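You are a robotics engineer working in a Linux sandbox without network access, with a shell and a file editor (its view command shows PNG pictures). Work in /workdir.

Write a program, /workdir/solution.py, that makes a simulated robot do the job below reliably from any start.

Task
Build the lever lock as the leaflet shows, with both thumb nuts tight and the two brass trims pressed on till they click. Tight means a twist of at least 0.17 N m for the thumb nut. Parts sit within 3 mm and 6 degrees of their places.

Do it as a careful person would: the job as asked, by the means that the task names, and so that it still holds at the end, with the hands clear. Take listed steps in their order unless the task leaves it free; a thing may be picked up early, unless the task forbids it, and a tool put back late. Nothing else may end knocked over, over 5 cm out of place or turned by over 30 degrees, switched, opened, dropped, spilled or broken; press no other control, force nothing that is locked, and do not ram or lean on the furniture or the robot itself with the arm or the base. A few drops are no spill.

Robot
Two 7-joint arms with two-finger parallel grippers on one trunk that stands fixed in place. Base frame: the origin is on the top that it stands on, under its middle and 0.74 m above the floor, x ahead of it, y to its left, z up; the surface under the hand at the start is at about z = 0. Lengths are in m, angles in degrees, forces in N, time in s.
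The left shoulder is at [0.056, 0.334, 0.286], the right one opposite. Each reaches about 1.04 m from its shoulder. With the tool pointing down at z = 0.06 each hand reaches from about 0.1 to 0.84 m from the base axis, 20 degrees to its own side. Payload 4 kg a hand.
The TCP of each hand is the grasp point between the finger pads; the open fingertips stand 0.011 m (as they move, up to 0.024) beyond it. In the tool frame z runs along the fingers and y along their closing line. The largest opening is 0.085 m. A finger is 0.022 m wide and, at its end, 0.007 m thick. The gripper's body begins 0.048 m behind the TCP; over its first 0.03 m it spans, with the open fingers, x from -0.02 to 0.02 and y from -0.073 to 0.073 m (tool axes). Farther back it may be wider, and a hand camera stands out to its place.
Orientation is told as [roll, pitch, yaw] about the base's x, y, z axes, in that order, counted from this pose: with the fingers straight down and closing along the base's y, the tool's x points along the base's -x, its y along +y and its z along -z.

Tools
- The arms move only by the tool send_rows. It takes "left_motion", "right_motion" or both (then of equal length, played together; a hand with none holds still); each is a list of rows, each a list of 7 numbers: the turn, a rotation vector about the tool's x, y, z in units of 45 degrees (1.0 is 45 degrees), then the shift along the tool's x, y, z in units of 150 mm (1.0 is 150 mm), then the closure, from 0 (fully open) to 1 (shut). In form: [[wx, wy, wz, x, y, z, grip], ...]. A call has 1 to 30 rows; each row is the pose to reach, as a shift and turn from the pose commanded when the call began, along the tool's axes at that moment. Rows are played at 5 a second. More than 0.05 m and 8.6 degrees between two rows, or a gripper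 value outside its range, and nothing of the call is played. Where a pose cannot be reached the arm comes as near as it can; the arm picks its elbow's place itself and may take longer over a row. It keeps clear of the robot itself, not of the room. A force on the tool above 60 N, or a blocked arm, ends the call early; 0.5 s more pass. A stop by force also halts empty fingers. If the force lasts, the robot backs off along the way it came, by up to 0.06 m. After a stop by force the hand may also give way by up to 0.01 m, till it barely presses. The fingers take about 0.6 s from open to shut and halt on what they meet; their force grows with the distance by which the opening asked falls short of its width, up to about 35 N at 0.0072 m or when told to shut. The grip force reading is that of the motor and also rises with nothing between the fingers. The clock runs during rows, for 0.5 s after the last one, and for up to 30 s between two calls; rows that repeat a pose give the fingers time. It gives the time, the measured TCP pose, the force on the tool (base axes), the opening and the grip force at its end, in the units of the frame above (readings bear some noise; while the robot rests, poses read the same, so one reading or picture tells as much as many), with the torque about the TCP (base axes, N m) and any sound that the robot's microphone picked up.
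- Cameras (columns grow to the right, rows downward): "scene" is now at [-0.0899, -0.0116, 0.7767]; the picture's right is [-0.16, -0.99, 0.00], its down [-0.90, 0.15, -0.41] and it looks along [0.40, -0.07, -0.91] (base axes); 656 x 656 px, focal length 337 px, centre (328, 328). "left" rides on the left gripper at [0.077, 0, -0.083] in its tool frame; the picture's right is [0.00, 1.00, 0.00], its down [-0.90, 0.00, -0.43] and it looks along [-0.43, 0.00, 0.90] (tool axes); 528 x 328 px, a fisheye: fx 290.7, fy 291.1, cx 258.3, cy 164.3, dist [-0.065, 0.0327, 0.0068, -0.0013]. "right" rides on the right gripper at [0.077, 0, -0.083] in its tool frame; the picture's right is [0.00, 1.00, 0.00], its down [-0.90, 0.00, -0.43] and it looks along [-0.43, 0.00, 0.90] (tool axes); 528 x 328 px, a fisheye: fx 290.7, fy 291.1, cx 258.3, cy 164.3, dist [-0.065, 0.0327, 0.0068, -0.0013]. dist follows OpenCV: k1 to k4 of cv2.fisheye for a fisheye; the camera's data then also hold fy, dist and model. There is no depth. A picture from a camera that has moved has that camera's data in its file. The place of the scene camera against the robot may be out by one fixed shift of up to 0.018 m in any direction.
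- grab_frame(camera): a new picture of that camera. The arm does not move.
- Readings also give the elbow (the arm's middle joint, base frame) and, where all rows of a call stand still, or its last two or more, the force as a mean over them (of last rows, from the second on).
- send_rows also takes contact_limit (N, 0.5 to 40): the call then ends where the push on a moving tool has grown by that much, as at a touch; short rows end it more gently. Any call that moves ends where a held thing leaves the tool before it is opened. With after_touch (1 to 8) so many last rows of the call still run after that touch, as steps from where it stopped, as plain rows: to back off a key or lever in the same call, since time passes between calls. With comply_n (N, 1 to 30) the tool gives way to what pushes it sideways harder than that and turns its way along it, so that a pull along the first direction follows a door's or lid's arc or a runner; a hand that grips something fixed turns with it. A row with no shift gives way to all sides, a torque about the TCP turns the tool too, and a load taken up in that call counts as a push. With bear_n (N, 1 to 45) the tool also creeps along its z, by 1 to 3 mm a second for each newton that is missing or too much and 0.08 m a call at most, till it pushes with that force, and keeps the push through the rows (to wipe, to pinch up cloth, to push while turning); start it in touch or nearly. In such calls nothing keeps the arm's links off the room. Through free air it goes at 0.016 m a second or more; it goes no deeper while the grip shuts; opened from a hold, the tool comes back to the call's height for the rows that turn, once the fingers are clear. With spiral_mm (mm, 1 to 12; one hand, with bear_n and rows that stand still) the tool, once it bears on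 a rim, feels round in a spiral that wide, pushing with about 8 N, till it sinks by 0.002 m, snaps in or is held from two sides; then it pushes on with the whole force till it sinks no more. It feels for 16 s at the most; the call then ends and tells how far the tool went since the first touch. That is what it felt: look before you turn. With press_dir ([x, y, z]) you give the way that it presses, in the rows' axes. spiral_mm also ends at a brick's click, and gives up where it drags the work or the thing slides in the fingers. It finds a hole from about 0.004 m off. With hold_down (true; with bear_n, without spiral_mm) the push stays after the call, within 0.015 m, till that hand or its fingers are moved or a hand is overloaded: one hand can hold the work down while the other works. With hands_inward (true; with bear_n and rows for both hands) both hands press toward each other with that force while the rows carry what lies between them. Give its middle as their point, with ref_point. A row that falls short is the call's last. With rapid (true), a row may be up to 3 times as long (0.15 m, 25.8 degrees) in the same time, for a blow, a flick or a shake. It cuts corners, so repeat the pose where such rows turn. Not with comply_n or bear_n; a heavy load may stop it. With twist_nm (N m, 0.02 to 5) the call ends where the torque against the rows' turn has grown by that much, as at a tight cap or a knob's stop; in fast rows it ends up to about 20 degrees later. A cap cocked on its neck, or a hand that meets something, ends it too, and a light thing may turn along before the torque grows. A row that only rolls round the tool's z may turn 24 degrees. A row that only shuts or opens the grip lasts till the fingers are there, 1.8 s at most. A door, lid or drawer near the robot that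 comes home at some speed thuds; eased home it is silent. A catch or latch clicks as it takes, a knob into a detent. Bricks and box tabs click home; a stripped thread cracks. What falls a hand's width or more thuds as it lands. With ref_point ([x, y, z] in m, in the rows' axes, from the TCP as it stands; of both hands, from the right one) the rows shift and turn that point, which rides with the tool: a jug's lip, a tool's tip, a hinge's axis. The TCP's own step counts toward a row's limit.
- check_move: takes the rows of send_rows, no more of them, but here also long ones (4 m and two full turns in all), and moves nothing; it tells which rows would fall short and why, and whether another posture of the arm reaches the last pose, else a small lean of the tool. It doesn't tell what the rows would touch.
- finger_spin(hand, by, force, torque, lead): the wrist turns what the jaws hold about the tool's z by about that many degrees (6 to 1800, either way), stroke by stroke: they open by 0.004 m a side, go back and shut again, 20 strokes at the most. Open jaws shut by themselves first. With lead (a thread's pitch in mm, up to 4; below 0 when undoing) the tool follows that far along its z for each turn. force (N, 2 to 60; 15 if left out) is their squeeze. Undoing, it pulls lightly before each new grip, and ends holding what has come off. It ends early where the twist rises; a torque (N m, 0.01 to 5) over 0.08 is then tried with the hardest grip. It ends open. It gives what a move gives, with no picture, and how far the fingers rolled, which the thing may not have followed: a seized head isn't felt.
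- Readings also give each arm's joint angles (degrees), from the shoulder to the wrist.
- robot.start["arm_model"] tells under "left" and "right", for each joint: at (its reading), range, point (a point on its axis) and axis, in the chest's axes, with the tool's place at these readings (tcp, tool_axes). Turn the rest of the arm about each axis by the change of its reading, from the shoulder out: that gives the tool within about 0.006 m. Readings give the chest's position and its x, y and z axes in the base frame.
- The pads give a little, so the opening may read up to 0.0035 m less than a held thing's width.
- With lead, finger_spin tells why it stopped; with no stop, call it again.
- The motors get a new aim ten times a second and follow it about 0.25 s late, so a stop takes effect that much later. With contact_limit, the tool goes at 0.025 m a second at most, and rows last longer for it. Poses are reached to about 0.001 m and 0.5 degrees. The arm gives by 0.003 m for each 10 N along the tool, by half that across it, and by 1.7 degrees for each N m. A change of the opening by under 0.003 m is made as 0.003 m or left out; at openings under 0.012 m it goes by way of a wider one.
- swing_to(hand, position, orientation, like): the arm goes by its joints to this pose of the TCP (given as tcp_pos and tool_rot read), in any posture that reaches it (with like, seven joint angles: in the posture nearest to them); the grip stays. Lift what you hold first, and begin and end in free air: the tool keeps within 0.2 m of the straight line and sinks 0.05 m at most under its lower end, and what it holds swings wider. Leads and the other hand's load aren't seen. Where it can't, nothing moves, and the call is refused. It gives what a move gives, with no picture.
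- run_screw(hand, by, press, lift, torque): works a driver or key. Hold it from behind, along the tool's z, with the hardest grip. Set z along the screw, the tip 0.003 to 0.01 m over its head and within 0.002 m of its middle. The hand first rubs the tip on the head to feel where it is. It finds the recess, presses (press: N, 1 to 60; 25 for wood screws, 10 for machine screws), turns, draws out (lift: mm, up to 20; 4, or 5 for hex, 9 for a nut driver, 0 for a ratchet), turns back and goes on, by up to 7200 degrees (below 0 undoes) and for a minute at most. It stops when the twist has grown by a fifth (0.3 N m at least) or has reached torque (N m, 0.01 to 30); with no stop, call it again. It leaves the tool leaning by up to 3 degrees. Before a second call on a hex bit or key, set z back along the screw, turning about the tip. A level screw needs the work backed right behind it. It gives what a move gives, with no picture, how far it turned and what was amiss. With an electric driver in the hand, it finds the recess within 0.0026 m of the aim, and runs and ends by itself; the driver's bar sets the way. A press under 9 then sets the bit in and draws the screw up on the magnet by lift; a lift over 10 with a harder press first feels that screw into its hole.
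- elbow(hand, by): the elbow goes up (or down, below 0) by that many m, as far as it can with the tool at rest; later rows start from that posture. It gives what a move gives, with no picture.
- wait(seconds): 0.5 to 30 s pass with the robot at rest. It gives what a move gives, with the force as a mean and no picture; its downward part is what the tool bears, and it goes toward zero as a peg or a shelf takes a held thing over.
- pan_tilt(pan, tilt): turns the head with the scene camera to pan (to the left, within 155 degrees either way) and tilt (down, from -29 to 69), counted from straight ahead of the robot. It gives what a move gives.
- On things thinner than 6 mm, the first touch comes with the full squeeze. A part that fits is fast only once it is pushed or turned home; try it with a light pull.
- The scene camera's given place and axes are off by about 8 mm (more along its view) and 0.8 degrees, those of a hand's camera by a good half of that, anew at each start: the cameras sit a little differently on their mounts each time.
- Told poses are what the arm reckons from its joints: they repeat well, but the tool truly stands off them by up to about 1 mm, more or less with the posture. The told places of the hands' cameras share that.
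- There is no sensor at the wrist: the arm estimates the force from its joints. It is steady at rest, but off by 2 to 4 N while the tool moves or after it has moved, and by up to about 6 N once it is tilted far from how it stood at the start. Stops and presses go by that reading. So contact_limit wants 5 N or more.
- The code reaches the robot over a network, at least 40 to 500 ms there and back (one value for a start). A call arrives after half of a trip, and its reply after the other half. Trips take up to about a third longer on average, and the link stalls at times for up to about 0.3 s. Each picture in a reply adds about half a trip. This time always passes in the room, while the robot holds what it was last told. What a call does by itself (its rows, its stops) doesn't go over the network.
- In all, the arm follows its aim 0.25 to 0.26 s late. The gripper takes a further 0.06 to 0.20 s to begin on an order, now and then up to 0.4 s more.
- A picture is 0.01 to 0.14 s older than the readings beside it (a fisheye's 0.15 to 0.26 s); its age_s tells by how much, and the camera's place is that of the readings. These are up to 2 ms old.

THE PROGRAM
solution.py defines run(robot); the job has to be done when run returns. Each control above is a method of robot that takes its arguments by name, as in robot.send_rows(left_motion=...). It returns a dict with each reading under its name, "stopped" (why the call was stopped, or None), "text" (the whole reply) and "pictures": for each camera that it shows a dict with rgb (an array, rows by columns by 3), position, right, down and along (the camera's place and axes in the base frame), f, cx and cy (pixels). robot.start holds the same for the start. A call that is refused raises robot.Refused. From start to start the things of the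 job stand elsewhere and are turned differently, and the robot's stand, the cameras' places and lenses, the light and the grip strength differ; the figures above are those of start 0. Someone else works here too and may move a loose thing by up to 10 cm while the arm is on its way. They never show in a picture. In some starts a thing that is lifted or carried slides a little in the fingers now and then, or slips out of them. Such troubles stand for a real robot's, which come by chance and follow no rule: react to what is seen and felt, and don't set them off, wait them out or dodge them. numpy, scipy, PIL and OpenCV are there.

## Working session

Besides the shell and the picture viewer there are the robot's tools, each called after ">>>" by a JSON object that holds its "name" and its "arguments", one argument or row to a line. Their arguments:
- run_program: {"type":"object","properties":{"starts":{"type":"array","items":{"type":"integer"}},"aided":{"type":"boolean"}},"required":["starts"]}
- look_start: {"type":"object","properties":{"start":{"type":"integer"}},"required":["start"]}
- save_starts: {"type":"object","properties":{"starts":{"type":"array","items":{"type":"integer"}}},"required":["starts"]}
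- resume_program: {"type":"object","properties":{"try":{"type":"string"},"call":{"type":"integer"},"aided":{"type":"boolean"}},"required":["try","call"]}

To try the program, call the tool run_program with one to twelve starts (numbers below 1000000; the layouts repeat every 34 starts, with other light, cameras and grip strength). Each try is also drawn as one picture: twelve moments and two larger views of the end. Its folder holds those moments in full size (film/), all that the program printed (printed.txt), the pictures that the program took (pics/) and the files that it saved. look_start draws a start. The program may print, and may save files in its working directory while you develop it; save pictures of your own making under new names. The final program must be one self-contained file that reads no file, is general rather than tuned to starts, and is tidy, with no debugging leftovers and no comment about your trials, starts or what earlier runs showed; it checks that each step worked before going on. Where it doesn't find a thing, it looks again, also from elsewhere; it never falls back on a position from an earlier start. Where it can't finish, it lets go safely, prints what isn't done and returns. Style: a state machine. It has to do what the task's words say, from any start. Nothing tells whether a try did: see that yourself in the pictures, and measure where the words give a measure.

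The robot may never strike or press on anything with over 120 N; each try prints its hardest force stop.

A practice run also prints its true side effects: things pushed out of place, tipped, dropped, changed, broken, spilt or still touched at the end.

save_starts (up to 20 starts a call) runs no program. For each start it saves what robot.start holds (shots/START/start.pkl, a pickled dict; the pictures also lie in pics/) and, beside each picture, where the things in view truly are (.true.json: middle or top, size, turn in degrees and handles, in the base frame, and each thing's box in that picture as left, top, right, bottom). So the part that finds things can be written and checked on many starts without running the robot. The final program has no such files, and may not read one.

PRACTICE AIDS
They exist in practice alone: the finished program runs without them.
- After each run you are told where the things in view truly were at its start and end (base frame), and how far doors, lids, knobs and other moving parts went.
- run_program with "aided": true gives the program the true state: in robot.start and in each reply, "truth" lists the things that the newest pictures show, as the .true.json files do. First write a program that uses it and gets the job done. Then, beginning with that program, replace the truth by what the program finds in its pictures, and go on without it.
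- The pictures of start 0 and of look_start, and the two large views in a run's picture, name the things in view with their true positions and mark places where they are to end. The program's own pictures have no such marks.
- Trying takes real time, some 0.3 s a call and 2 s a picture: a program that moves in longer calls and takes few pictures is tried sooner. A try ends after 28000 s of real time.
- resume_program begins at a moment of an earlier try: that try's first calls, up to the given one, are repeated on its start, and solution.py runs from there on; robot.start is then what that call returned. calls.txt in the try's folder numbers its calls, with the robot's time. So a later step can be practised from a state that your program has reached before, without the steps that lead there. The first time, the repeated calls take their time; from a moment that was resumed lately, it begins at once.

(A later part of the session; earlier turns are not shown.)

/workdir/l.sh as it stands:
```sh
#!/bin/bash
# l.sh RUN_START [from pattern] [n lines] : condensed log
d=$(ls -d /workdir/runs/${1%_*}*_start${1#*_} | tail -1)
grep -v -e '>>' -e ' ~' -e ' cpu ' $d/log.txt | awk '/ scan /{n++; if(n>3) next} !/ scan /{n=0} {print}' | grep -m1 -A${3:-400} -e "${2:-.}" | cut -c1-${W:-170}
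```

```bash
cd /workdir && ls && ls runs | tail -15 && W=200 ./l.sh 037_520 "plan spring" 70
```

```text
build.sh
dev
l.sh
m.py
mont.py
pics
runs
shots
show.py
solution.py
src
src_v1
src_v10
src_v11
src_v2
src_v3
src_v4
src_v5
src_v6
src_v7
src_v8
src_v9
start0
v
035_start454
035_start459
035_start467
035_start487
036_start454
037_start510
037_start512
037_start513
037_start514
037_start515
037_start520
037_start523
037_start524
037_start526
037_start528
10 54s plan spring left 10.39 True 0.00 0.00 1.85 6.09 12.80 0.00
14 66s close look 0.70 [-2.09 0.81 -0.00] [-0.00 0.00 0.31] 0
14 66s plan spring right 10.37 True 0.00 0.00 3.06 6.11 12.80 0.00
19 84s close look 0.70 [0.11 0.14 -0.00] [-0.00 -0.00 -0.22] 1
19 84s plan spring right 10.37 True 0.00 0.00 3.06 6.11 12.80 0.00
22 94s down [0.56 -0.16 -0.20] 41.80 41.60
23 96s closed 13.30 12.80 [0.40 0.10 1.70]
30 104s held [0.58 0.33 0.34 0.34]
30 104s align 0.69 [-0.01 -0.84 0.28] held [-0.02 0.12 -0.04] [-0.00 0.07 0.52]
33 113s insert [-0.08 0.26 -0.03] [-1.20 0.70 3.90]
39 121s sits 0.93 [0.22 -0.08 0.04] [0.00 0.11 1.29]
39 121s plan latch bolt left 3.50 True 0.00 0.00 0.26 1.94 8.00 0.00
45 134s close look 0.83 [-0.55 0.41 0.00] [-0.00 -0.00 -0.11] 0
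48 142s down [-0.10 0.17 -0.67] 18.00 17.80
49 143s closed 8.00 8.00 [-2.80 -0.30 1.20]
62 162s held [0.81 0.55 0.56 0.54]
62 162s align 0.63 [-0.11 -0.47 0.48] held [0.00 0.13 0.80] [-0.09 -1.18 -0.14]
65 171s insert [0.44 0.16 0.28] [-3.20 -0.60 -3.00]
71 179s sits 1.68 [0.25 -0.34 -0.10] [-0.05 -0.17 -0.29]
71 179s plan snib right 10.63 True 10.00 10.00 9.68 0.95 28.00 0.00
75 213s REFUSED swing_to swing_to was refused: it found no way there; nothing moved {'hand': 'right', 'position': [0.142, 0.265, 0.14], 'orientation': [0.0, -10.0, 50.701], 'like': [84.89, 42.012, -0.
77 216s REFUSED swing_to swing_to was refused: it found no way there; nothing moved {'hand': 'right', 'position': [0.142, 0.265, 0.14], 'orientation': [0.0, -10.0, 50.701], 'like': [84.89, 42.012, -0.
79 219s REFUSED swing_to swing_to was refused: it found no way there; nothing moved {'hand': 'right', 'position': [0.142, 0.265, 0.14], 'orientation': [0.0, -10.0, 50.701], 'like': [84.89, 42.012, -0.
81 223s TROUBLE approach the right arm was stopped on its way
82 224s plan snib right 12.43 True 10.00 10.00 9.68 0.95 28.00 0.00
82 224s REFUSED swing_to swing_to was refused: it found no way there; nothing moved {'hand': 'right', 'position': [0.141, 0.264, 0.14], 'orientation': [0.0, -10.0, 50.701], 'like': [84.984, 41.85, -0.
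84 255s TROUBLE approach the right arm was stopped on its way
86 262s plan snib left 11.24 False 36.00 36.00 3.59 3.16 21.60 0.00
91 281s close look 0.71 [-1.30 -0.44 -0.00] [-0.00 -0.00 0.48] 0
94 288s down [0.03 0.54 0.65] 26.10 27.60
95 290s closed 22.00 21.60 [-2.30 -0.60 -1.00]
119 321s insert [-0.22 -0.47 -0.50] [-1.20 0.60 2.60]
123 326s plan snib left 0.21 True 0.00 0.00 0.09 0.12 28.00 0.00
128 334s close look 0.77 [-0.64 -0.59 -0.00] [-0.00 -0.00 -1.58] 0
131 341s down [0.14 0.19 0.30] 38.00 38.50
132 343s closed 28.00 28.00 [-3.20 -1.60 -0.90]
140 351s held [0.76 0.56 0.56 0.54]
140 351s align 0.74 [-0.74 -0.23 -0.01] held [0.14 -0.13 -0.29] [0.18 0.28 0.49]
142 359s insert [0.13 -0.21 -0.77] [-2.30 -1.80 2.50]
148 366s sits 1.52 [-0.31 0.08 -0.36] [0.13 0.29 -1.33]
148 366s plan follower left 1.80 True 0.00 0.00 1.00 0.81 21.80 0.00
153 377s close look 0.81 [-0.19 0.47 0.00] [0.00 -0.00 0.10] 0
156 384s down [0.49 0.09 -0.56] 31.80 32.50
157 386s closed 20.60 21.80 [-3.10 -1.20 0.10]
158 388s !! send_rows stopped in row 4 (left hand): the held thing left the tool; the commanded pose is now the measured one []
158 388s TROUBLE grasp it slipped out of the left hand
169 404s identify [0.49 0.86]
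169 404s examined 0.86 [82.63 -141.52 11.09] [1.03 -0.23 0.08] 0.15 [379.39 26.26]
169 404s plan follower left 1.86 True 0.15 0.00 1.05 0.81 21.80 0.00
173 415s close look 0.03 [-0.18 -0.17 -0.00] [-0.00 -0.00 0.22] 2
180 433s identify [0.76 0.82]
180 433s examined 0.82 [47.67 -69.50 11.19] [-0.04 0.03 -0.07] 0.00 [394.19 19.70]
180 433s plan follower left 1.95 True 0.00 0.00 0.33 0.42 21.80 0.00
185 448s close look 0.72 [0.23 -0.38 0.00] [-0.00 0.00 -0.27] 2
188 454s down [0.67 -0.55 -0.53] 31.80 31.10
189 456s closed 20.60 21.80 [-2.40 -0.80 -0.70]
203 473s held [0.75 0.33 0.49 0.33]
203 473s align 0.73 [-0.84 -0.20 -0.13] held [-0.32 0.05 -0.20] [-0.03 0.11 0.04]
206 480s insert [0.36 -0.00 1.32] [-2.30 -1.20 0.40]
212 487s sits 1.19 [0.14 0.19 0.05] [0.13 0.03 0.40]
212 487s plan dead bolt right 2.98 True 0.00 0.00 0.06 0.12 28 0.00
217 502s close look 0.79 [-1.50 -0.31 -0.00] [0.00 -0.00 -0.04] 0
220 509s down [0.33 -0.12 -0.10] 38 37.40
221 511s closed 28.00 28 [0.00 -0.40 -0.70]
231 522s held [0.91 0.68 0.66 0.64]
231 522s align 0.58 [-0.02 -0.52 0.09] held [-0.26 -0.18 0.79] [0.09 0.12 0.26]
233 530s insert [-0.19 0.01 -1.36] [-0.70 0.30 0.90]
239 537s sits 1.36 [-0.07 -0.04 -0.63] [0.10 -0.98 -0.14]
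239 537s plan red lever left 1.58 True 0.00 0.00 0.06 0.12 26 0.00
242 544s close look 0.81 [-0.31 -0.16 0.00] [-0.00 0.00 2.10] 0
245 550s down [0.02 0.10 -0.48] 36 35.70
```

```bash
cd /workdir; cat l.sh; wc -l src/*.py
```

```text
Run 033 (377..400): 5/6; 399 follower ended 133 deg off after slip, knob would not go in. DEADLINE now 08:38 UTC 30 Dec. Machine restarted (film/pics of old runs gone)
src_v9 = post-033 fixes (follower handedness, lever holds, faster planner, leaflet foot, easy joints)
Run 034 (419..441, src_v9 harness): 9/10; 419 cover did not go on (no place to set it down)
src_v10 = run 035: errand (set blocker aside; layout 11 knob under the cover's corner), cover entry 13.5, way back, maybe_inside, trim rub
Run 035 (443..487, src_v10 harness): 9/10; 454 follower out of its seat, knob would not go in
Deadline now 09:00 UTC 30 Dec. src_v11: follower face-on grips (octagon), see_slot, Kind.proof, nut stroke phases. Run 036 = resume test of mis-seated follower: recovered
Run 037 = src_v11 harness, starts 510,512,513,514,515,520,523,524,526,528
#!/bin/bash
# l.sh RUN_START [from pattern] [n lines] : condensed log
d=$(ls -d /workdir/runs/${1%_*}*_start${1#*_} | tail -1)
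grep -v -e '>>' -e ' ~' -e ' cpu ' $d/log.txt | awk '/ scan /{n++; if(n>3) next} !/ scan /{n=0} {print}' | grep -m1 -A${3:-400} -e "${2:-.}" | cut -c1-${W:-170}
   298 src/10_geometry.py
   103 src/20_shapes.py
   198 src/25_parts.py
   320 src/30_pictures.py
   513 src/40_finding.py
   299 src/50_limb.py
   237 src/60_arm.py
    63 src/65_views.py
   302 src/70_planning.py
   549 src/80_job.py
  2882 total
```

```bash
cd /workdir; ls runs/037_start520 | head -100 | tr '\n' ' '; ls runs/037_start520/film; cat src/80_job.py
```

```text
aims.txt calls.txt film film.png log.txt o008_align.jpg o009_inspect.jpg o011_align.jpg o012_inspect.jpg o015_align.jpg o016_inspect.jpg o019_examine.jpg o020_approach.jpg o022_examine.jpg o023_approach.jpg o024_align.jpg o025_inspect.jpg o027_align.jpg o028_inspect.jpg o030_align.jpg o031_inspect.jpg o033_align.jpg o034_inspect.jpg o036_align.jpg o037_inspect.jpg o039_align.jpg o040_inspect.jpg o042_align.jpg o043_inspect.jpg o045_align.jpg o046_inspect.jpg o048_align.jpg o049_inspect.jpg o051_align.jpg o052_inspect.jpg o054_align.jpg o055_inspect.jpg o057_align.jpg o059_align.jpg o061_align.jpg o062_inspect.jpg o064_align.jpg o065_inspect.jpg o067_align.jpg o076_align.jpg o077_inspect.jpg p001_find_case.pkl p002_survey.pkl p003_survey.pkl p004_survey.pkl p005_survey.pkl p006_approach.pkl p007_approach.pkl p008_align.pkl p009_inspect.pkl p010_approach.pkl p011_align.pkl p012_inspect.pkl p013_approach.pkl p014_approach.pkl p015_align.pkl p016_inspect.pkl p017_approach.pkl p018_examine.pkl p019_examine.pkl p020_approach.pkl p021_examine.pkl p022_examine.pkl p023_approach.pkl p024_align.pkl p025_inspect.pkl p026_approach.pkl p027_align.pkl p028_inspect.pkl p029_approach.pkl p030_align.pkl p031_inspect.pkl p032_approach.pkl p033_align.pkl p034_inspect.pkl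 p035_approach.pkl p036_align.pkl p037_inspect.pkl p038_approach.pkl p039_align.pkl p040_inspect.pkl p041_approach.pkl p042_align.pkl p043_inspect.pkl p044_approach.pkl p045_align.pkl p046_inspect.pkl p047_approach.pkl p048_align.pkl p049_inspect.pkl p050_approach.pkl p051_align.pkl p052_inspect.pkl p053_approach.pkl p054_align.pkl 00_0s.png
01_62s.png
02_112s.png
03_179s.png
04_299s.png
05_413s.png
06_575s.png
07_787s.png
08_1035s.png
09_1280s.png
10_1500s.png
11_1668s.png


# ----------------------------------------------------------------------------------------------
# The job: a state machine in which each state is a method that gives the next one
# ----------------------------------------------------------------------------------------------

class Job:
    # How far round the place where a part was lost each search goes, and from what height.
    SEARCHES = (130, 190), (200, 160), (np.inf, 240), (90, 130), (np.inf, 170), (np.inf, 200)

    def __init__(self, robot):
        self.cell = Cell(robot)
        self.lookout = Lookout(self.cell)
        self.bench = self.planner = self.plan = self.part = self.errand = self.lost = self.goal = self.held = None
        self.entry, self.gauged, self.placed, self.pressed = 0.0, 0.0, False, False
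        self.tries, self.poked, self.flaws = collections.Counter(), [], []

    def run(self, state):
        while state:
            try:
                state = state()
            except (Trouble, ArithmeticError, LookupError, RuntimeError, ValueError, cv2.error) as trouble:
                print(f"{self.kind.name}: {trouble}")
                state = self.note_slip if isinstance(trouble, Slipped) else self.recover
            except Stuck as reason:
                print(f"{self.kind.name}: {reason}")
                state = self.pass_over if self.placed else self.give_up

    @property
    def arm(self):
        return self.plan.arm

    @property
    def step(self):
        """The leaflet's next step, or that of a part which has to be set aside first."""
        return self.errand or STEPS[min(len(self.bench.fitted), len(STEPS) - 1) if self.bench else 0]

    @property
    def kind(self):
        return self.step[0]

    def seat(self, case):
        """The pose in which the next part is let go."""
        return case @ shift(z=self.kind.drop) @ self.step[1]

    def count(self, what, limit):
        self.tries[what] += 1
        if self.tries[what] > limit:
            raise Stuck(f"too many tries to {what}")
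        return self.tries[what]

    # Looking round

    def find_case(self):
        turn_of_head = (None, 0, 40, -40)[self.count("find the case", 4) - 1]
        reply = self.cell.reading
        if turn_of_head is not None:
            self.cell.call("pan_tilt", pan=turn_of_head, tilt=60)
            reply = self.cell.call("grab_frame", camera="scene")
        limbs = [arm.limb for arm in self.cell.arms]
        for _, guess in case_guesses(Picture(reply["pictures"]["scene"], "scene"))[:3]:
            self.cell.room = Room(level(guess), limbs)
            picture, _ = self.lookout.look(apply(level(guess), grid((-90, 0, 90), (-80, 0, 80), 30)), 160, sight=300)
            case, worth = see_case(picture, level(guess), 30)
            note("case", case[:3, 3], yaw_of(case), worth)
            if worth > 0.45:
                self.cell.room = Room(level(case), limbs)
                self.bench = Bench(level(case), self.cell.room)
                self.planner = Planner(self.bench)
                self.bench.observe(picture)
                return self.survey
        return self.find_case

    def scan(self, spots, height, kinds):
        """Looks at the spots until all parts of these kinds have been seen for sure."""
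        while len(spots) > 2 and set(kinds) & set(self.bench.missing()):
            try:
                picture, shown = self.lookout.look(spots, height, sight=1.9 * height)
            except NoWay:
                return
            self.bench.observe(picture)
            note("scan", len(spots), shown.sum(), [kind.name for kind in self.bench.missing()])
            if not shown.any():
                return
            spots = spots[~shown]

    def survey(self):
        self.scan(self.bench.spots(), 240, self.bench.wanted)
        return self.choose

    def seek(self):
        """Looks for the next part round the place where it was lost and all over the bench, in turn."""
        attempt = self.count("find it", len(self.SEARCHES))
        spots, (radius, height) = self.bench.spots(), self.SEARCHES[attempt - 1]
        if attempt > 1:
            self.bench.strayed = self.kind
        if attempt > 3:
            self.bench.maybe_inside = True
        if self.lost is not None:
            self.scan(spots[length((spots - self.lost)[:, :2]) < radius], height, [self.kind])
        elif radius == np.inf:
            self.scan(spots, height, [self.kind])
        return self.seek if len(self.bench.of_kind(self.kind)) < self.bench.wanted.count(self.kind) else self.choose

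    def lose(self, point):
        self.lost, self.tries["find it"], self.bench.maybe_inside = point, 0, self.bench.in_case(point, 55)

    def doubt(self, pose):
        """Notes that the part may lie anyhow near this pose."""
        self.bench.replace(self.part, Part(self.kind, pose, Bench.DOUBTFUL + 0.01, strayed=True))
        self.bench.strayed = self.kind
        self.lose(apply(pose, self.kind.middle))
        return self.choose

    def miss(self, pictures):
        """Forgets the part, which is not where it was thought to be, and looks for it elsewhere in these pictures."""
        self.bench.refute(self.part)
        for picture in pictures:
            self.bench.observe(picture)
        return self.seek

    def examine(self):
        """Looks from two sides at a part that has strayed, to learn how it lies."""
        self.count("make out how it lies", 36)
        part, (kind, place), pictures = self.part, self.step, []
        spots = np.r_[part.points[::len(part.points) // 24 + 1], part.middle + grid((-25, 0, 25), (-25, 0, 25), 5)]
        with contextlib.suppress(NoWay):
            for _ in range(2):
                eyes = [picture.eye for picture in pictures]
                pictures.append(self.lookout.look(spots, 130, eyes, 290, self.bench.things(part))[0])
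        if not pictures:
            return self.miss(pictures)
        near = length((part.middle - apply(self.bench.case @ place, kind.middle))[:2]) < 30
        if kind not in FELT and near and self.settle(self.bench.sits(pictures, kind, place)):
            return self.accept
        found = self.bench.identify(pictures, part)
        note("examined", found.worth, found.middle, found.middle - part.middle, kind.tilt(found.pose), self.astray(found))
        for picture in pictures: show(picture, [(kind.shape, found.pose)])
        if found.worth < (0.54 if kind is FOLLOWER else 0.45):
            return self.miss(pictures)
        found.worth, found.views = max(found.worth, Bench.SURE + 0.01), pictures
        self.bench.replace(part, found)
        self.part, self.lost = found, found.middle
        if kind not in FELT and np.all(self.astray(found) < (2.2, 4.5)) and self.settle(place):
            return self.accept
        self.placed &= np.all(self.astray(found) < (6, 15))
        self.bench.observe(pictures[-1], found)
        return self.choose

    def astray(self, part):
        """By what distance and angle the part is off its place in the lock."""
        place, middle = self.bench.case @ self.step[1], shift(*part.kind.middle)
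        return min((apart(part.pose @ twin @ middle, place @ middle) for twin in part.kind.twins), key=lambda off: off[1])

    # Taking a part

    def choose(self):
        if len(self.bench.fitted) == len(STEPS):
            return self.finish
        blocker = not self.placed and self.tries["clear the way"] < 6 and self.bench.in_the_way(*STEPS[len(self.bench.fitted)])
        self.errand = blocker and (blocker.kind, dict(STEPS)[blocker.kind])
        self.tries["clear the way"] += bool(blocker)
        parts = [blocker] if blocker else self.bench.of_kind(self.kind)
        parts = [part for part in parts if part.strayed][:1] or parts
        if not parts:
            return self.seek
        self.part = parts[0]
        if self.part.strayed and not self.part.views:
            return self.examine
        willing = [arm for arm in self.cell.arms if self.tries[arm.side] <= self.tries[self.cell.other(arm).side] + 1]
        goal = None if blocker else self.seat(self.bench.case)
        plan = self.planner.plan(willing, parts, goal) or (len(willing) < 2 and self.planner.plan(self.cell.arms, parts, goal))
        if not plan:
            self.count("find a way to take it", 3)
            return self.doubt(self.part.pose)
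        self.plan, self.part = plan, plan.part
        note("plan", self.kind.name, self.arm.side, plan.cost, plan.final, 180 - tilt_of(plan.take.tool), 180 - tilt_of(plan.put.tool), plan.take.cost, plan.put.cost, plan.width, self.kind.tilt(plan.put.pose))
        return self.approach

    def hover(self, tool, distance, least):
        """The pose this far back from the given one, raised till the fingers can open, and how far they can: `least` or more."""
        pose = backed(tool, distance)
        headroom = Relief(pose[:3, 3], self.bench.things()).headroom(apply(pose, hand_points(WIDE, 50, 15)), 6)
        pose = shift(z=max(0, 6 - headroom)) @ pose
        clear = (opening for opening in (WIDE, 65, 45) if self.cell.room.clearance(apply(pose, hand_points(opening))) > 5)
        return pose, max(least, next(clear, least))

    def approach(self):
        """Goes over the part and looks whether it still lies as it did."""
        self.count("get at it", 28)
        arm, part, take = self.arm, self.part, self.plan.take
        hover, opening = self.hover(take.tool, 45, take.opening)
        if opening < arm.asked_opening:
            arm.open(opening)
        self.cell.travel(arm, [raised(hover), hover, take.tool])
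        arm.move(hover, opening, step=25, rest=1)
        picture, known = arm.look(), len(part.views) > 1 or part.strayed
        if self.bench.share_shown(picture, part) < 0.35:
            note("hidden", self.bench.share_shown(picture, part))
            return self.grasp if part.views else self.doubt(part.pose)
        now = self.bench.confirm(picture, part) if known else self.bench.measure(picture, part)
        note("close look", now.worth, (inverse(part.pose) @ now.pose)[:3, 3], rotation_vector(inverse(part.pose) @ now.pose), len(part.views))
        if part.strayed: show(picture, [(part.kind.shape, now.pose)])
        if now.worth < 0.27:
            self.lose(part.middle)
            return self.miss([picture])
        if known:
            self.plan = self.plan._replace(take=take._replace(tool=now.pose @ inverse(part.pose) @ take.tool))
            part.pose = now.pose
            return self.grasp
        if now.worth < 0.46:
            return self.doubt(now.pose)
        part.pose, part.worth, part.eye, part.views = now.pose, max(now.worth, Bench.SURE + 0.01), now.eye, now.views
        self.bench.observe(picture, part)
        again = self.planner.stand(self.plan, part.pose)
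        if again and again.cost < take.cost + 1 and np.all(apart(again.tool, take.tool) < (15, 25)):
            self.plan = self.plan._replace(take=again)
            return self.grasp
        state = self.choose()
        if state == self.approach and self.part is part and self.arm is arm:
            if np.all(apart(self.plan.take.tool, take.tool) < (15, 25)):
                return self.grasp
        return state

    def grasp(self):
        arm, take, width = self.arm, self.plan.take, self.plan.width
        arm.move(self.hover(take.tool, 30, take.opening)[0], take.opening, step=15, rest=2)
        fingers = apply(take.tool, hand_points(take.opening))
        depth = -Relief(take.tool[:3, 3], self.bench.things()).headroom(fingers, 12)
        arm.move(backed(take.tool, min(max(depth, 0) + 8, length((arm.aim - take.tool)[:3, 3]))), step=6)
        arm.feel(take.tool, step=2)
        off = (inverse(arm.tool) @ take.tool)[:3, 3]
        note("down", off, take.opening, arm.opening)
        blocked = arm.tool[2, 3] - take.tool[2, 3] > 2.5 or length(off) > 4
        if blocked or not arm.close_on(width):
            note("closed", arm.opening, width)
            if arm.opening < 2:
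                self.bench.refute(self.part)
            arm.open(take.opening)
            self.doubt(self.part.pose)
            raise Trouble("the fingers met something beside it" if blocked else "the fingers did not close on it")
        note("closed", arm.opening, width, arm.read("ft_force"))
        self.plan = self.plan._replace(held=shift(off[0], 0, off[2]) @ self.plan.held)
        arm.load, arm.gripped, self.placed = load_of(self.kind, self.plan.held), arm.opening, False
        closed = arm.aim
        if self.kind in FELT and self.plan.final and self.astray(self.part)[0] < 9:
            if self.kind is KEY:
                return self.release
            if arm.move(shift(z=10) @ closed, step=2, contact_limit=12):
                arm.move(closed)
                self.goal = level(closed @ self.plan.held, self.seat(self.bench.case)[2, 3])
                return self.screw
        arm.move(shift(z=20) @ closed, step=5)
        return self.gauge if self.kind is KNOB and self.plan.final else self.carry

    def gauge(self):
        """Measures how the knob's square spindle is turned, over the bench against several backgrounds."""
        arm, held, base = self.arm, self.plan.held, shift(z=20) @ self.plan.take.tool
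        points, things = np.r_[apply(held, KNOB.shape.points), hand_points(self.plan.width)], self.bench.things(self.part)
        base = shift(z=max(0, 10 - Relief(base[:3, 3], things).headroom(apply(base, points), 45))) @ base
        if length((base - arm.aim)[:2, 3]) > 10:
            self.cell.bring(arm, [base], points, things)
        self.tries["gauge"] += 1
        self.gauged, pictures = arm.opening, []
        for z, yaw in (0, 0), (15, 0), (15, 30), (15, -30), (40, -60), (40, 0), (40, 60):
            tool = about(base, yaw) @ shift(z=z) @ base
            if not yaw or self.cell.passes(arm, tool):
                arm.move(tool, step=15)
                if self.rolled():
                    return self.gauge
                pictures.append(arm.look())
        heads = [inverse(picture.tool) @ fit([picture], KNOB_HEAD, picture.tool @ held, [1, 1, 1, 0.5, 0.5, 0]) for picture in pictures]
        held = held @ turn(z=see_spindle(pictures, np.median(heads, 0)))
        note("gauge", yaw_of(inverse(self.plan.held) @ held), np.array([see_spindle(pictures[k::2], np.median(heads, 0)) for k in (0, 1)]))
        self.plan = self.plan._replace(held=held)
        put = self.planner.stand(self.plan, self.seat(self.bench.case), seat=True)
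        if not put:
            return self.set_down
        self.plan = self.plan._replace(put=put)
        return self.carry

    def rolled(self):
        """Whether the knob's faceted head has rolled between the pads since it was gauged, as their opening tells."""
        return self.kind is KNOB and abs(self.arm.opening - self.gauged) > 0.25 and self.tries["gauge"] < 5

    # Putting it in its place

    def carry(self):
        arm, put = self.arm, self.plan.put
        points = np.r_[apply(put.pose, self.kind.shape.points), apply(put.tool, hand_points(self.plan.width))]
        self.entry = max(self.kind.entry, -Relief(put.pose[:3, 3], self.bench.things(self.part)).headroom(points, 3))
        self.goal, self.held = put.pose, self.plan.held
        above = shift(z=self.entry + 6) @ put.pose @ inverse(self.plan.held)
        turns = strokes(put.pose, put.tool) if self.plan.final and self.kind is NUT else []
        self.cell.bring(arm, [above, put.tool, *turns], apply(inverse(put.tool), points), self.bench.things(self.part))
        arm.move(above, step=6)
        self.tries["insert"] = 0
        return self.align if self.plan.final else self.insert

    def align(self):
        """Measures the case and the held part in one picture, so that the camera's own errors cancel."""
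        if self.rolled():
            return self.gauge
        arm, plan = self.arm, self.plan
        picture = arm.look()
        held = see_held(picture, self.kind, self.held, 0.05 if self.tries["insert"] else 0.25)
        case, borne_out = see_case(picture, self.bench.case, 0, [(self.kind.shape, arm.tool @ held)], self.bench.assembly())
        grip = shift(z=tip_depth(arm.opening) - 5); change = inverse(grip) @ held @ inverse(self.held) @ grip
        note("align", borne_out, (inverse(self.bench.case) @ case)[:3, 3], "held", change[:3, 3], rotation_vector(change))
        show(picture, [(self.bench.assembly(), case), (self.kind.shape, arm.tool @ held)])
        if borne_out < 0.25 or np.any(apart(case, self.bench.case) > (4, 2)):
            case = self.bench.case
        self.plan = plan._replace(held=held)
        if np.any(apart(inverse(held), inverse(self.held)) > (2.5, 4)):
            self.held = held
            self.count("follow its slides", 8)
            put = self.planner.stand(self.plan, self.seat(self.bench.case), seat=True)
            note("slid", put and put.cost)
            if not put:
                return self.set_down
            self.plan = self.plan._replace(put=put)
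            arm.load = load_of(self.kind, held)
            if np.any(apart(put.tool, plan.put.tool) > (15, 20)):
                return self.carry
        twin = inverse(self.seat(self.bench.case)) @ self.plan.put.pose
        self.goal = level(self.seat(case), self.seat(case)[2, 3]) @ twin
        return self.insert

    def insert(self):
        """Lowers the part by feel. Where it does not go in, it is measured anew, and then tried a little to each side."""
        arm, failures = self.arm, self.tries["insert"]
        aside = ((0, 0), (0, 0), (1.2, 0), (-1.2, 0), (0, 1), (0, -1), (2.4, 0), (-2.4, 0), (3.6, 0), (-3.6, 0))
        self.goal = shift(*apply(turn(z=yaw_of(arm.aim @ DOWN)), [*aside[failures], 0])) @ self.goal
        target = self.goal @ inverse(self.plan.held)
        berth = self.kind.berth * self.plan.final * self.bench.case[:3, 0]
        above = shift(*berth + (self.entry + 2) * UP) @ target
        arm.move(above, step=4)
        self.cell.sounds.discard("snap")
        if not berth.any() or arm.feel(shift(z=2) @ target):
            arm.feel(shift(z=-2) @ target)
        note("insert", (inverse(self.bench.case) @ arm.tool - inverse(self.bench.case) @ target)[:3, 3], arm.read("ft_force"))
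        if not self.plan.final:
            return self.release
        gap = arm.tool[2, 3] - target[2, 3]
        if gap > self.kind.slack:
            self.tries["insert"] += 1
            arm.move(shift(z=4) @ above, step=4)
            if self.tries["insert"] == (4 if self.kind is COVER else len(aside)):
                raise Trouble("it does not go into its place")
            if arm.opening > arm.gripped + 0.3 and self.kind is not KNOB:
                raise Trouble("it has tipped between the pads")
            return self.gauge if self.kind is KNOB and self.tries["insert"] == 4 and self.tries["gauge"] < 3 else self.align
        if self.kind is NUT and gap < 3:
            arm.move(shift(z=4) @ above, step=4)
            self.plan = self.plan._replace(held=self.plan.held @ NUT.turned(x=180))
            raise Trouble("it slides down its stud, so it is upside down")
        return {NUT: self.screw, KNOB: self.centre}.get(self.kind, self.release)

    def screw(self):
        """Runs the nut down in strokes round its stud, until the fingers slip on it under a firm twist.

        That twist rises and falls as the pads pass the nut's flats, so the last strokes end at different angles."""
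        arm, seated = self.arm, self.goal @ inverse(self.plan.held)
        height, start, end = arm.tool[2, 3] - seated[2, 3], STROKE / 2, -STROKE / 2

        def sweep(first, last, z):
            return [about(self.goal, yaw) @ shift(z=z) @ seated for yaw in np.linspace(first, last, 13)]

        arm.play(sweep(0, end, height - 1.5))
        arm.load, arm.gripped = NO_LOAD, None
        idle, firm, cuts = [0.0], 0, itertools.cycle((0, 15, 7.5, 22.5))
        while firm < 3 and height > -4:
            back = sweep(end, start, max(height, 0))
            end = start - STROKE + next(cuts) * (height < 3)
            arm.play([arm.aim, *back, back[-1], *sweep(start, end, max(height, 0) - 0.3)], [self.plan.put.opening] * 14 + [0] * 14)
            if not arm.holds(self.plan.width):
                break
            height -= (start - end) / 360 * PITCH
            firm += arm.twist - np.median(idle) > TIGHT and height < 3
            idle += [arm.twist] * bool(height > 3)
            note("~stroke", height, arm.twist, yaw_of(arm.tool @ inverse(arm.aim)), arm.read("wrist_torque")[2], arm.read("ft_force"), arm.opening)
        if firm < 3:
            arm.open(self.plan.put.opening)
            self.doubt(shift(z=max(height, 0)) @ self.goal)
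            raise Trouble("it did not run down tight")
        note("tight", height)
        return self.release

    def centre(self):
        """Turns the knob gently to the end of its play and from there to the middle, setting the follower straight on the way."""
        arm, seated, twists = self.arm, self.arm.aim, []
        hand, around = hand_points(self.plan.width), Relief(self.goal[:3, 3], self.bench.things(self.part))

        def turned(share):
            return about(self.goal, share * KNOB_PLAY) @ seated

        def free(tool):
            return self.cell.passes(arm, tool) and around.headroom(apply(tool, hand)) > 0

        way = next((way for way in (1, -1) if all(free(turned(way * share)) for share in (-1, 1, 2))), None)
        note("centre", way)
        if way is None:
            return self.release
        for share in np.linspace(0, 2, 19):
            arm.play([turned(way * share)] * 2)
            twists.append(way * arm.twist)
            note("~centre", way * share * KNOB_PLAY, arm.twist, arm.opening)
            if len(twists) > 3 and np.median(twists[:-2]) - max(twists[-2:]) > 0.2:
                break
        end = yaw_of(arm.tool @ inverse(seated)) / KNOB_PLAY
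        note("centred", (end - way) * KNOB_PLAY)
        for back in 1.5, 1:
            arm.move(turned(end - way * back), rest=1)
        return self.release

    def release(self):
        arm, part, put = self.arm, self.part, self.plan.put
        arm.play([arm.tool if self.kind.drop else arm.aim])
        arm.open(put.opening)
        self.placed, self.pressed = self.plan.final, self.kind in TRIMS and "snap" in self.cell.sounds
        part.pose, part.eye, part.views = put.pose, put.pose[:3, 3] + 300 * UP, []
        if not self.plan.final and self.kind.tilt(put.pose) > 12:
            self.planner.tumbled.append(-put.pose[2, :3])
            arm.move(shift(*15 * way_out(arm.aim)[:2]) @ arm.aim, step=3)
        hover, opening = self.hover(arm.aim, 45, put.opening)
        arm.move(backed(arm.aim, 15), step=4)
        arm.move(hover, step=12)
        if self.plan.final:
            part.pose = shift(z=-self.kind.drop) @ put.pose
            arm.open(opening)
            return self.inspect
        self.count("take it anew", 14)
        return self.doubt(put.pose) if part.strayed else self.choose

    def inspect(self):
        """Looks whether the part sits in its place. A nut that came tight, a trim that clicked and a key that went down do."""
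        kind, place = self.step
        if self.settle(place if kind in FELT or self.pressed else self.bench.sits([self.arm.look()], kind, place)):
            return self.accept
        self.count("get it to sit right", 4)
        return self.doubt(self.part.pose)

    def settle(self, place):
        """Notes where in the case the part sits; tells whether it does."""
        self.goal = place
        return place is not None

    def accept(self):
        self.part.pose = self.bench.case @ self.goal
        return self.press if self.kind in TRIMS and not self.pressed else self.note_done

    def press(self):
        """Rubs the trim round with the fingertips so that it finds its recess, and pushes harder and harder until it clicks."""
        pokes = self.planner.pokes([self.arm, self.cell.other(self.arm)], Part(self.kind, shift(z=-0.5) @ self.bench.case @ self.goal))
        arm, tool = next((poke for poke in pokes if all(apart(poke[1], old)[1] > 55 for old in self.poked[-3:])), pokes[0])
        above = shift(z=12) @ tool
        self.cell.travel(arm, [raised(above), tool])
        arm.move(above, POKE, step=15, rest=1)
        arm.feel(shift(z=-4) @ tool)
        self.cell.sounds.discard("snap")
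        self.poked.append(tool)
        touch = arm.aim
        note("~touch", arm.read("ft_force"), (arm.tool - tool)[:3, 3])
        arm.play([shift(*apply(turn(z=45 * row), (min(row, 24 - row, 8) / 5, 0, -3))) @ touch for row in range(25)])
        while "snap" not in self.cell.sounds and length(arm.read("ft_force")) < 53 and touch[2, 3] - arm.aim[2, 3] < 32:
            note("~push", touch[2, 3] - arm.aim[2, 3], arm.read("ft_force"), (arm.tool - tool)[:3, 3], arm.opening)
            if arm.move(shift(z=-3 if length(arm.read("ft_force")) < 44 else -1.2) @ arm.aim, step=1, rest=1):
                break
        note("press", self.cell.sounds, arm.read("ft_force"), (arm.tool - tool)[:3, 3], 180 - tilt_of(tool))
        arm.move(above, step=5)
        arm.rise()
        if "snap" not in self.cell.sounds:
            if len(self.poked) < 8:
                return self.press
            self.flaws.append(f"the {self.kind.name} did not click")
        return self.note_done

    def note_done(self):
        self.bench.fitted.append((self.kind, self.goal))
        self.bench.replace(self.part)
        self.bench.strayed = self.lost = None
        self.bench.maybe_inside = self.placed = self.pressed = False
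        self.bench.add([])
        for notes in self.tries, self.poked, self.planner.failed, self.planner.tumbled:
            notes.clear()
        return self.choose

    # Troubles, and the end

    def note_slip(self):
        pose = self.arm.tool @ self.plan.held
        fall = Relief(pose[:3, 3], self.bench.things(self.part)).headroom(apply(pose, self.kind.shape.points))
        self.doubt(shift(z=-max(fall, 0)) @ pose)
        self.count("hold it", 8)
        self.back_off()
        return self.choose

    def back_off(self):
        self.arm.move(backed(self.arm.tool, 20), step=5)
        self.arm.rise()

    def recover(self):
        self.count("get over troubles", 10)
        if self.plan is None:
            return self.choose if self.bench else self.find_case
        self.tries[self.arm.side] += 1
        self.planner.failed.append((self.plan.put if self.arm.gripped else self.plan.take).tool)
        if self.arm.gripped:
            return self.set_down
        self.back_off()
        if self.tries["get over troubles"] > 1:
            self.cell.stand_back(self.bench.case[:3, 3] + 200 * UP)
        return self.choose

    def set_down(self):
        """Plans to let the held part go at a free spot, or else where it was taken."""
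        plan, take = self.plan, self.plan.take
        self.plan = self.planner.way_down(plan) or plan._replace(held=inverse(take.tool) @ take.pose, put=take, final=False)
        self.part.strayed = True
        return self.carry

    def pass_over(self):
        """Goes on after a part that was felt to go down into its place, and that no picture shows to be off it."""
        self.flaws.append(f"the {self.kind.name} may not sit right")
        self.goal = self.step[1]
        return self.note_done

    def give_up(self):
        for arm in self.cell.arms:
            with contextlib.suppress(Trouble):
                if arm.gripped:
                    arm.feel(shift(z=-arm.aim[2, 3]) @ arm.aim, step=3)
                    arm.open(arm.opening + 6)
            with contextlib.suppress(Trouble):
                arm.rise()
        left = STEPS[len(self.bench.fitted):] if self.bench else STEPS
        print("Not done:", ", ".join(kind.name for kind, _ in left))

    def finish(self):
        for arm in self.cell.arms:
            arm.rise()
        if "pop" in self.cell.sounds:
            self.flaws.append("a trim was heard to come off")
        print("Not done: " + ", ".join(self.flaws) if self.flaws else "The lock is built.")


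def run(robot):
    job = Job(robot)
    job.run(job.find_case)
```

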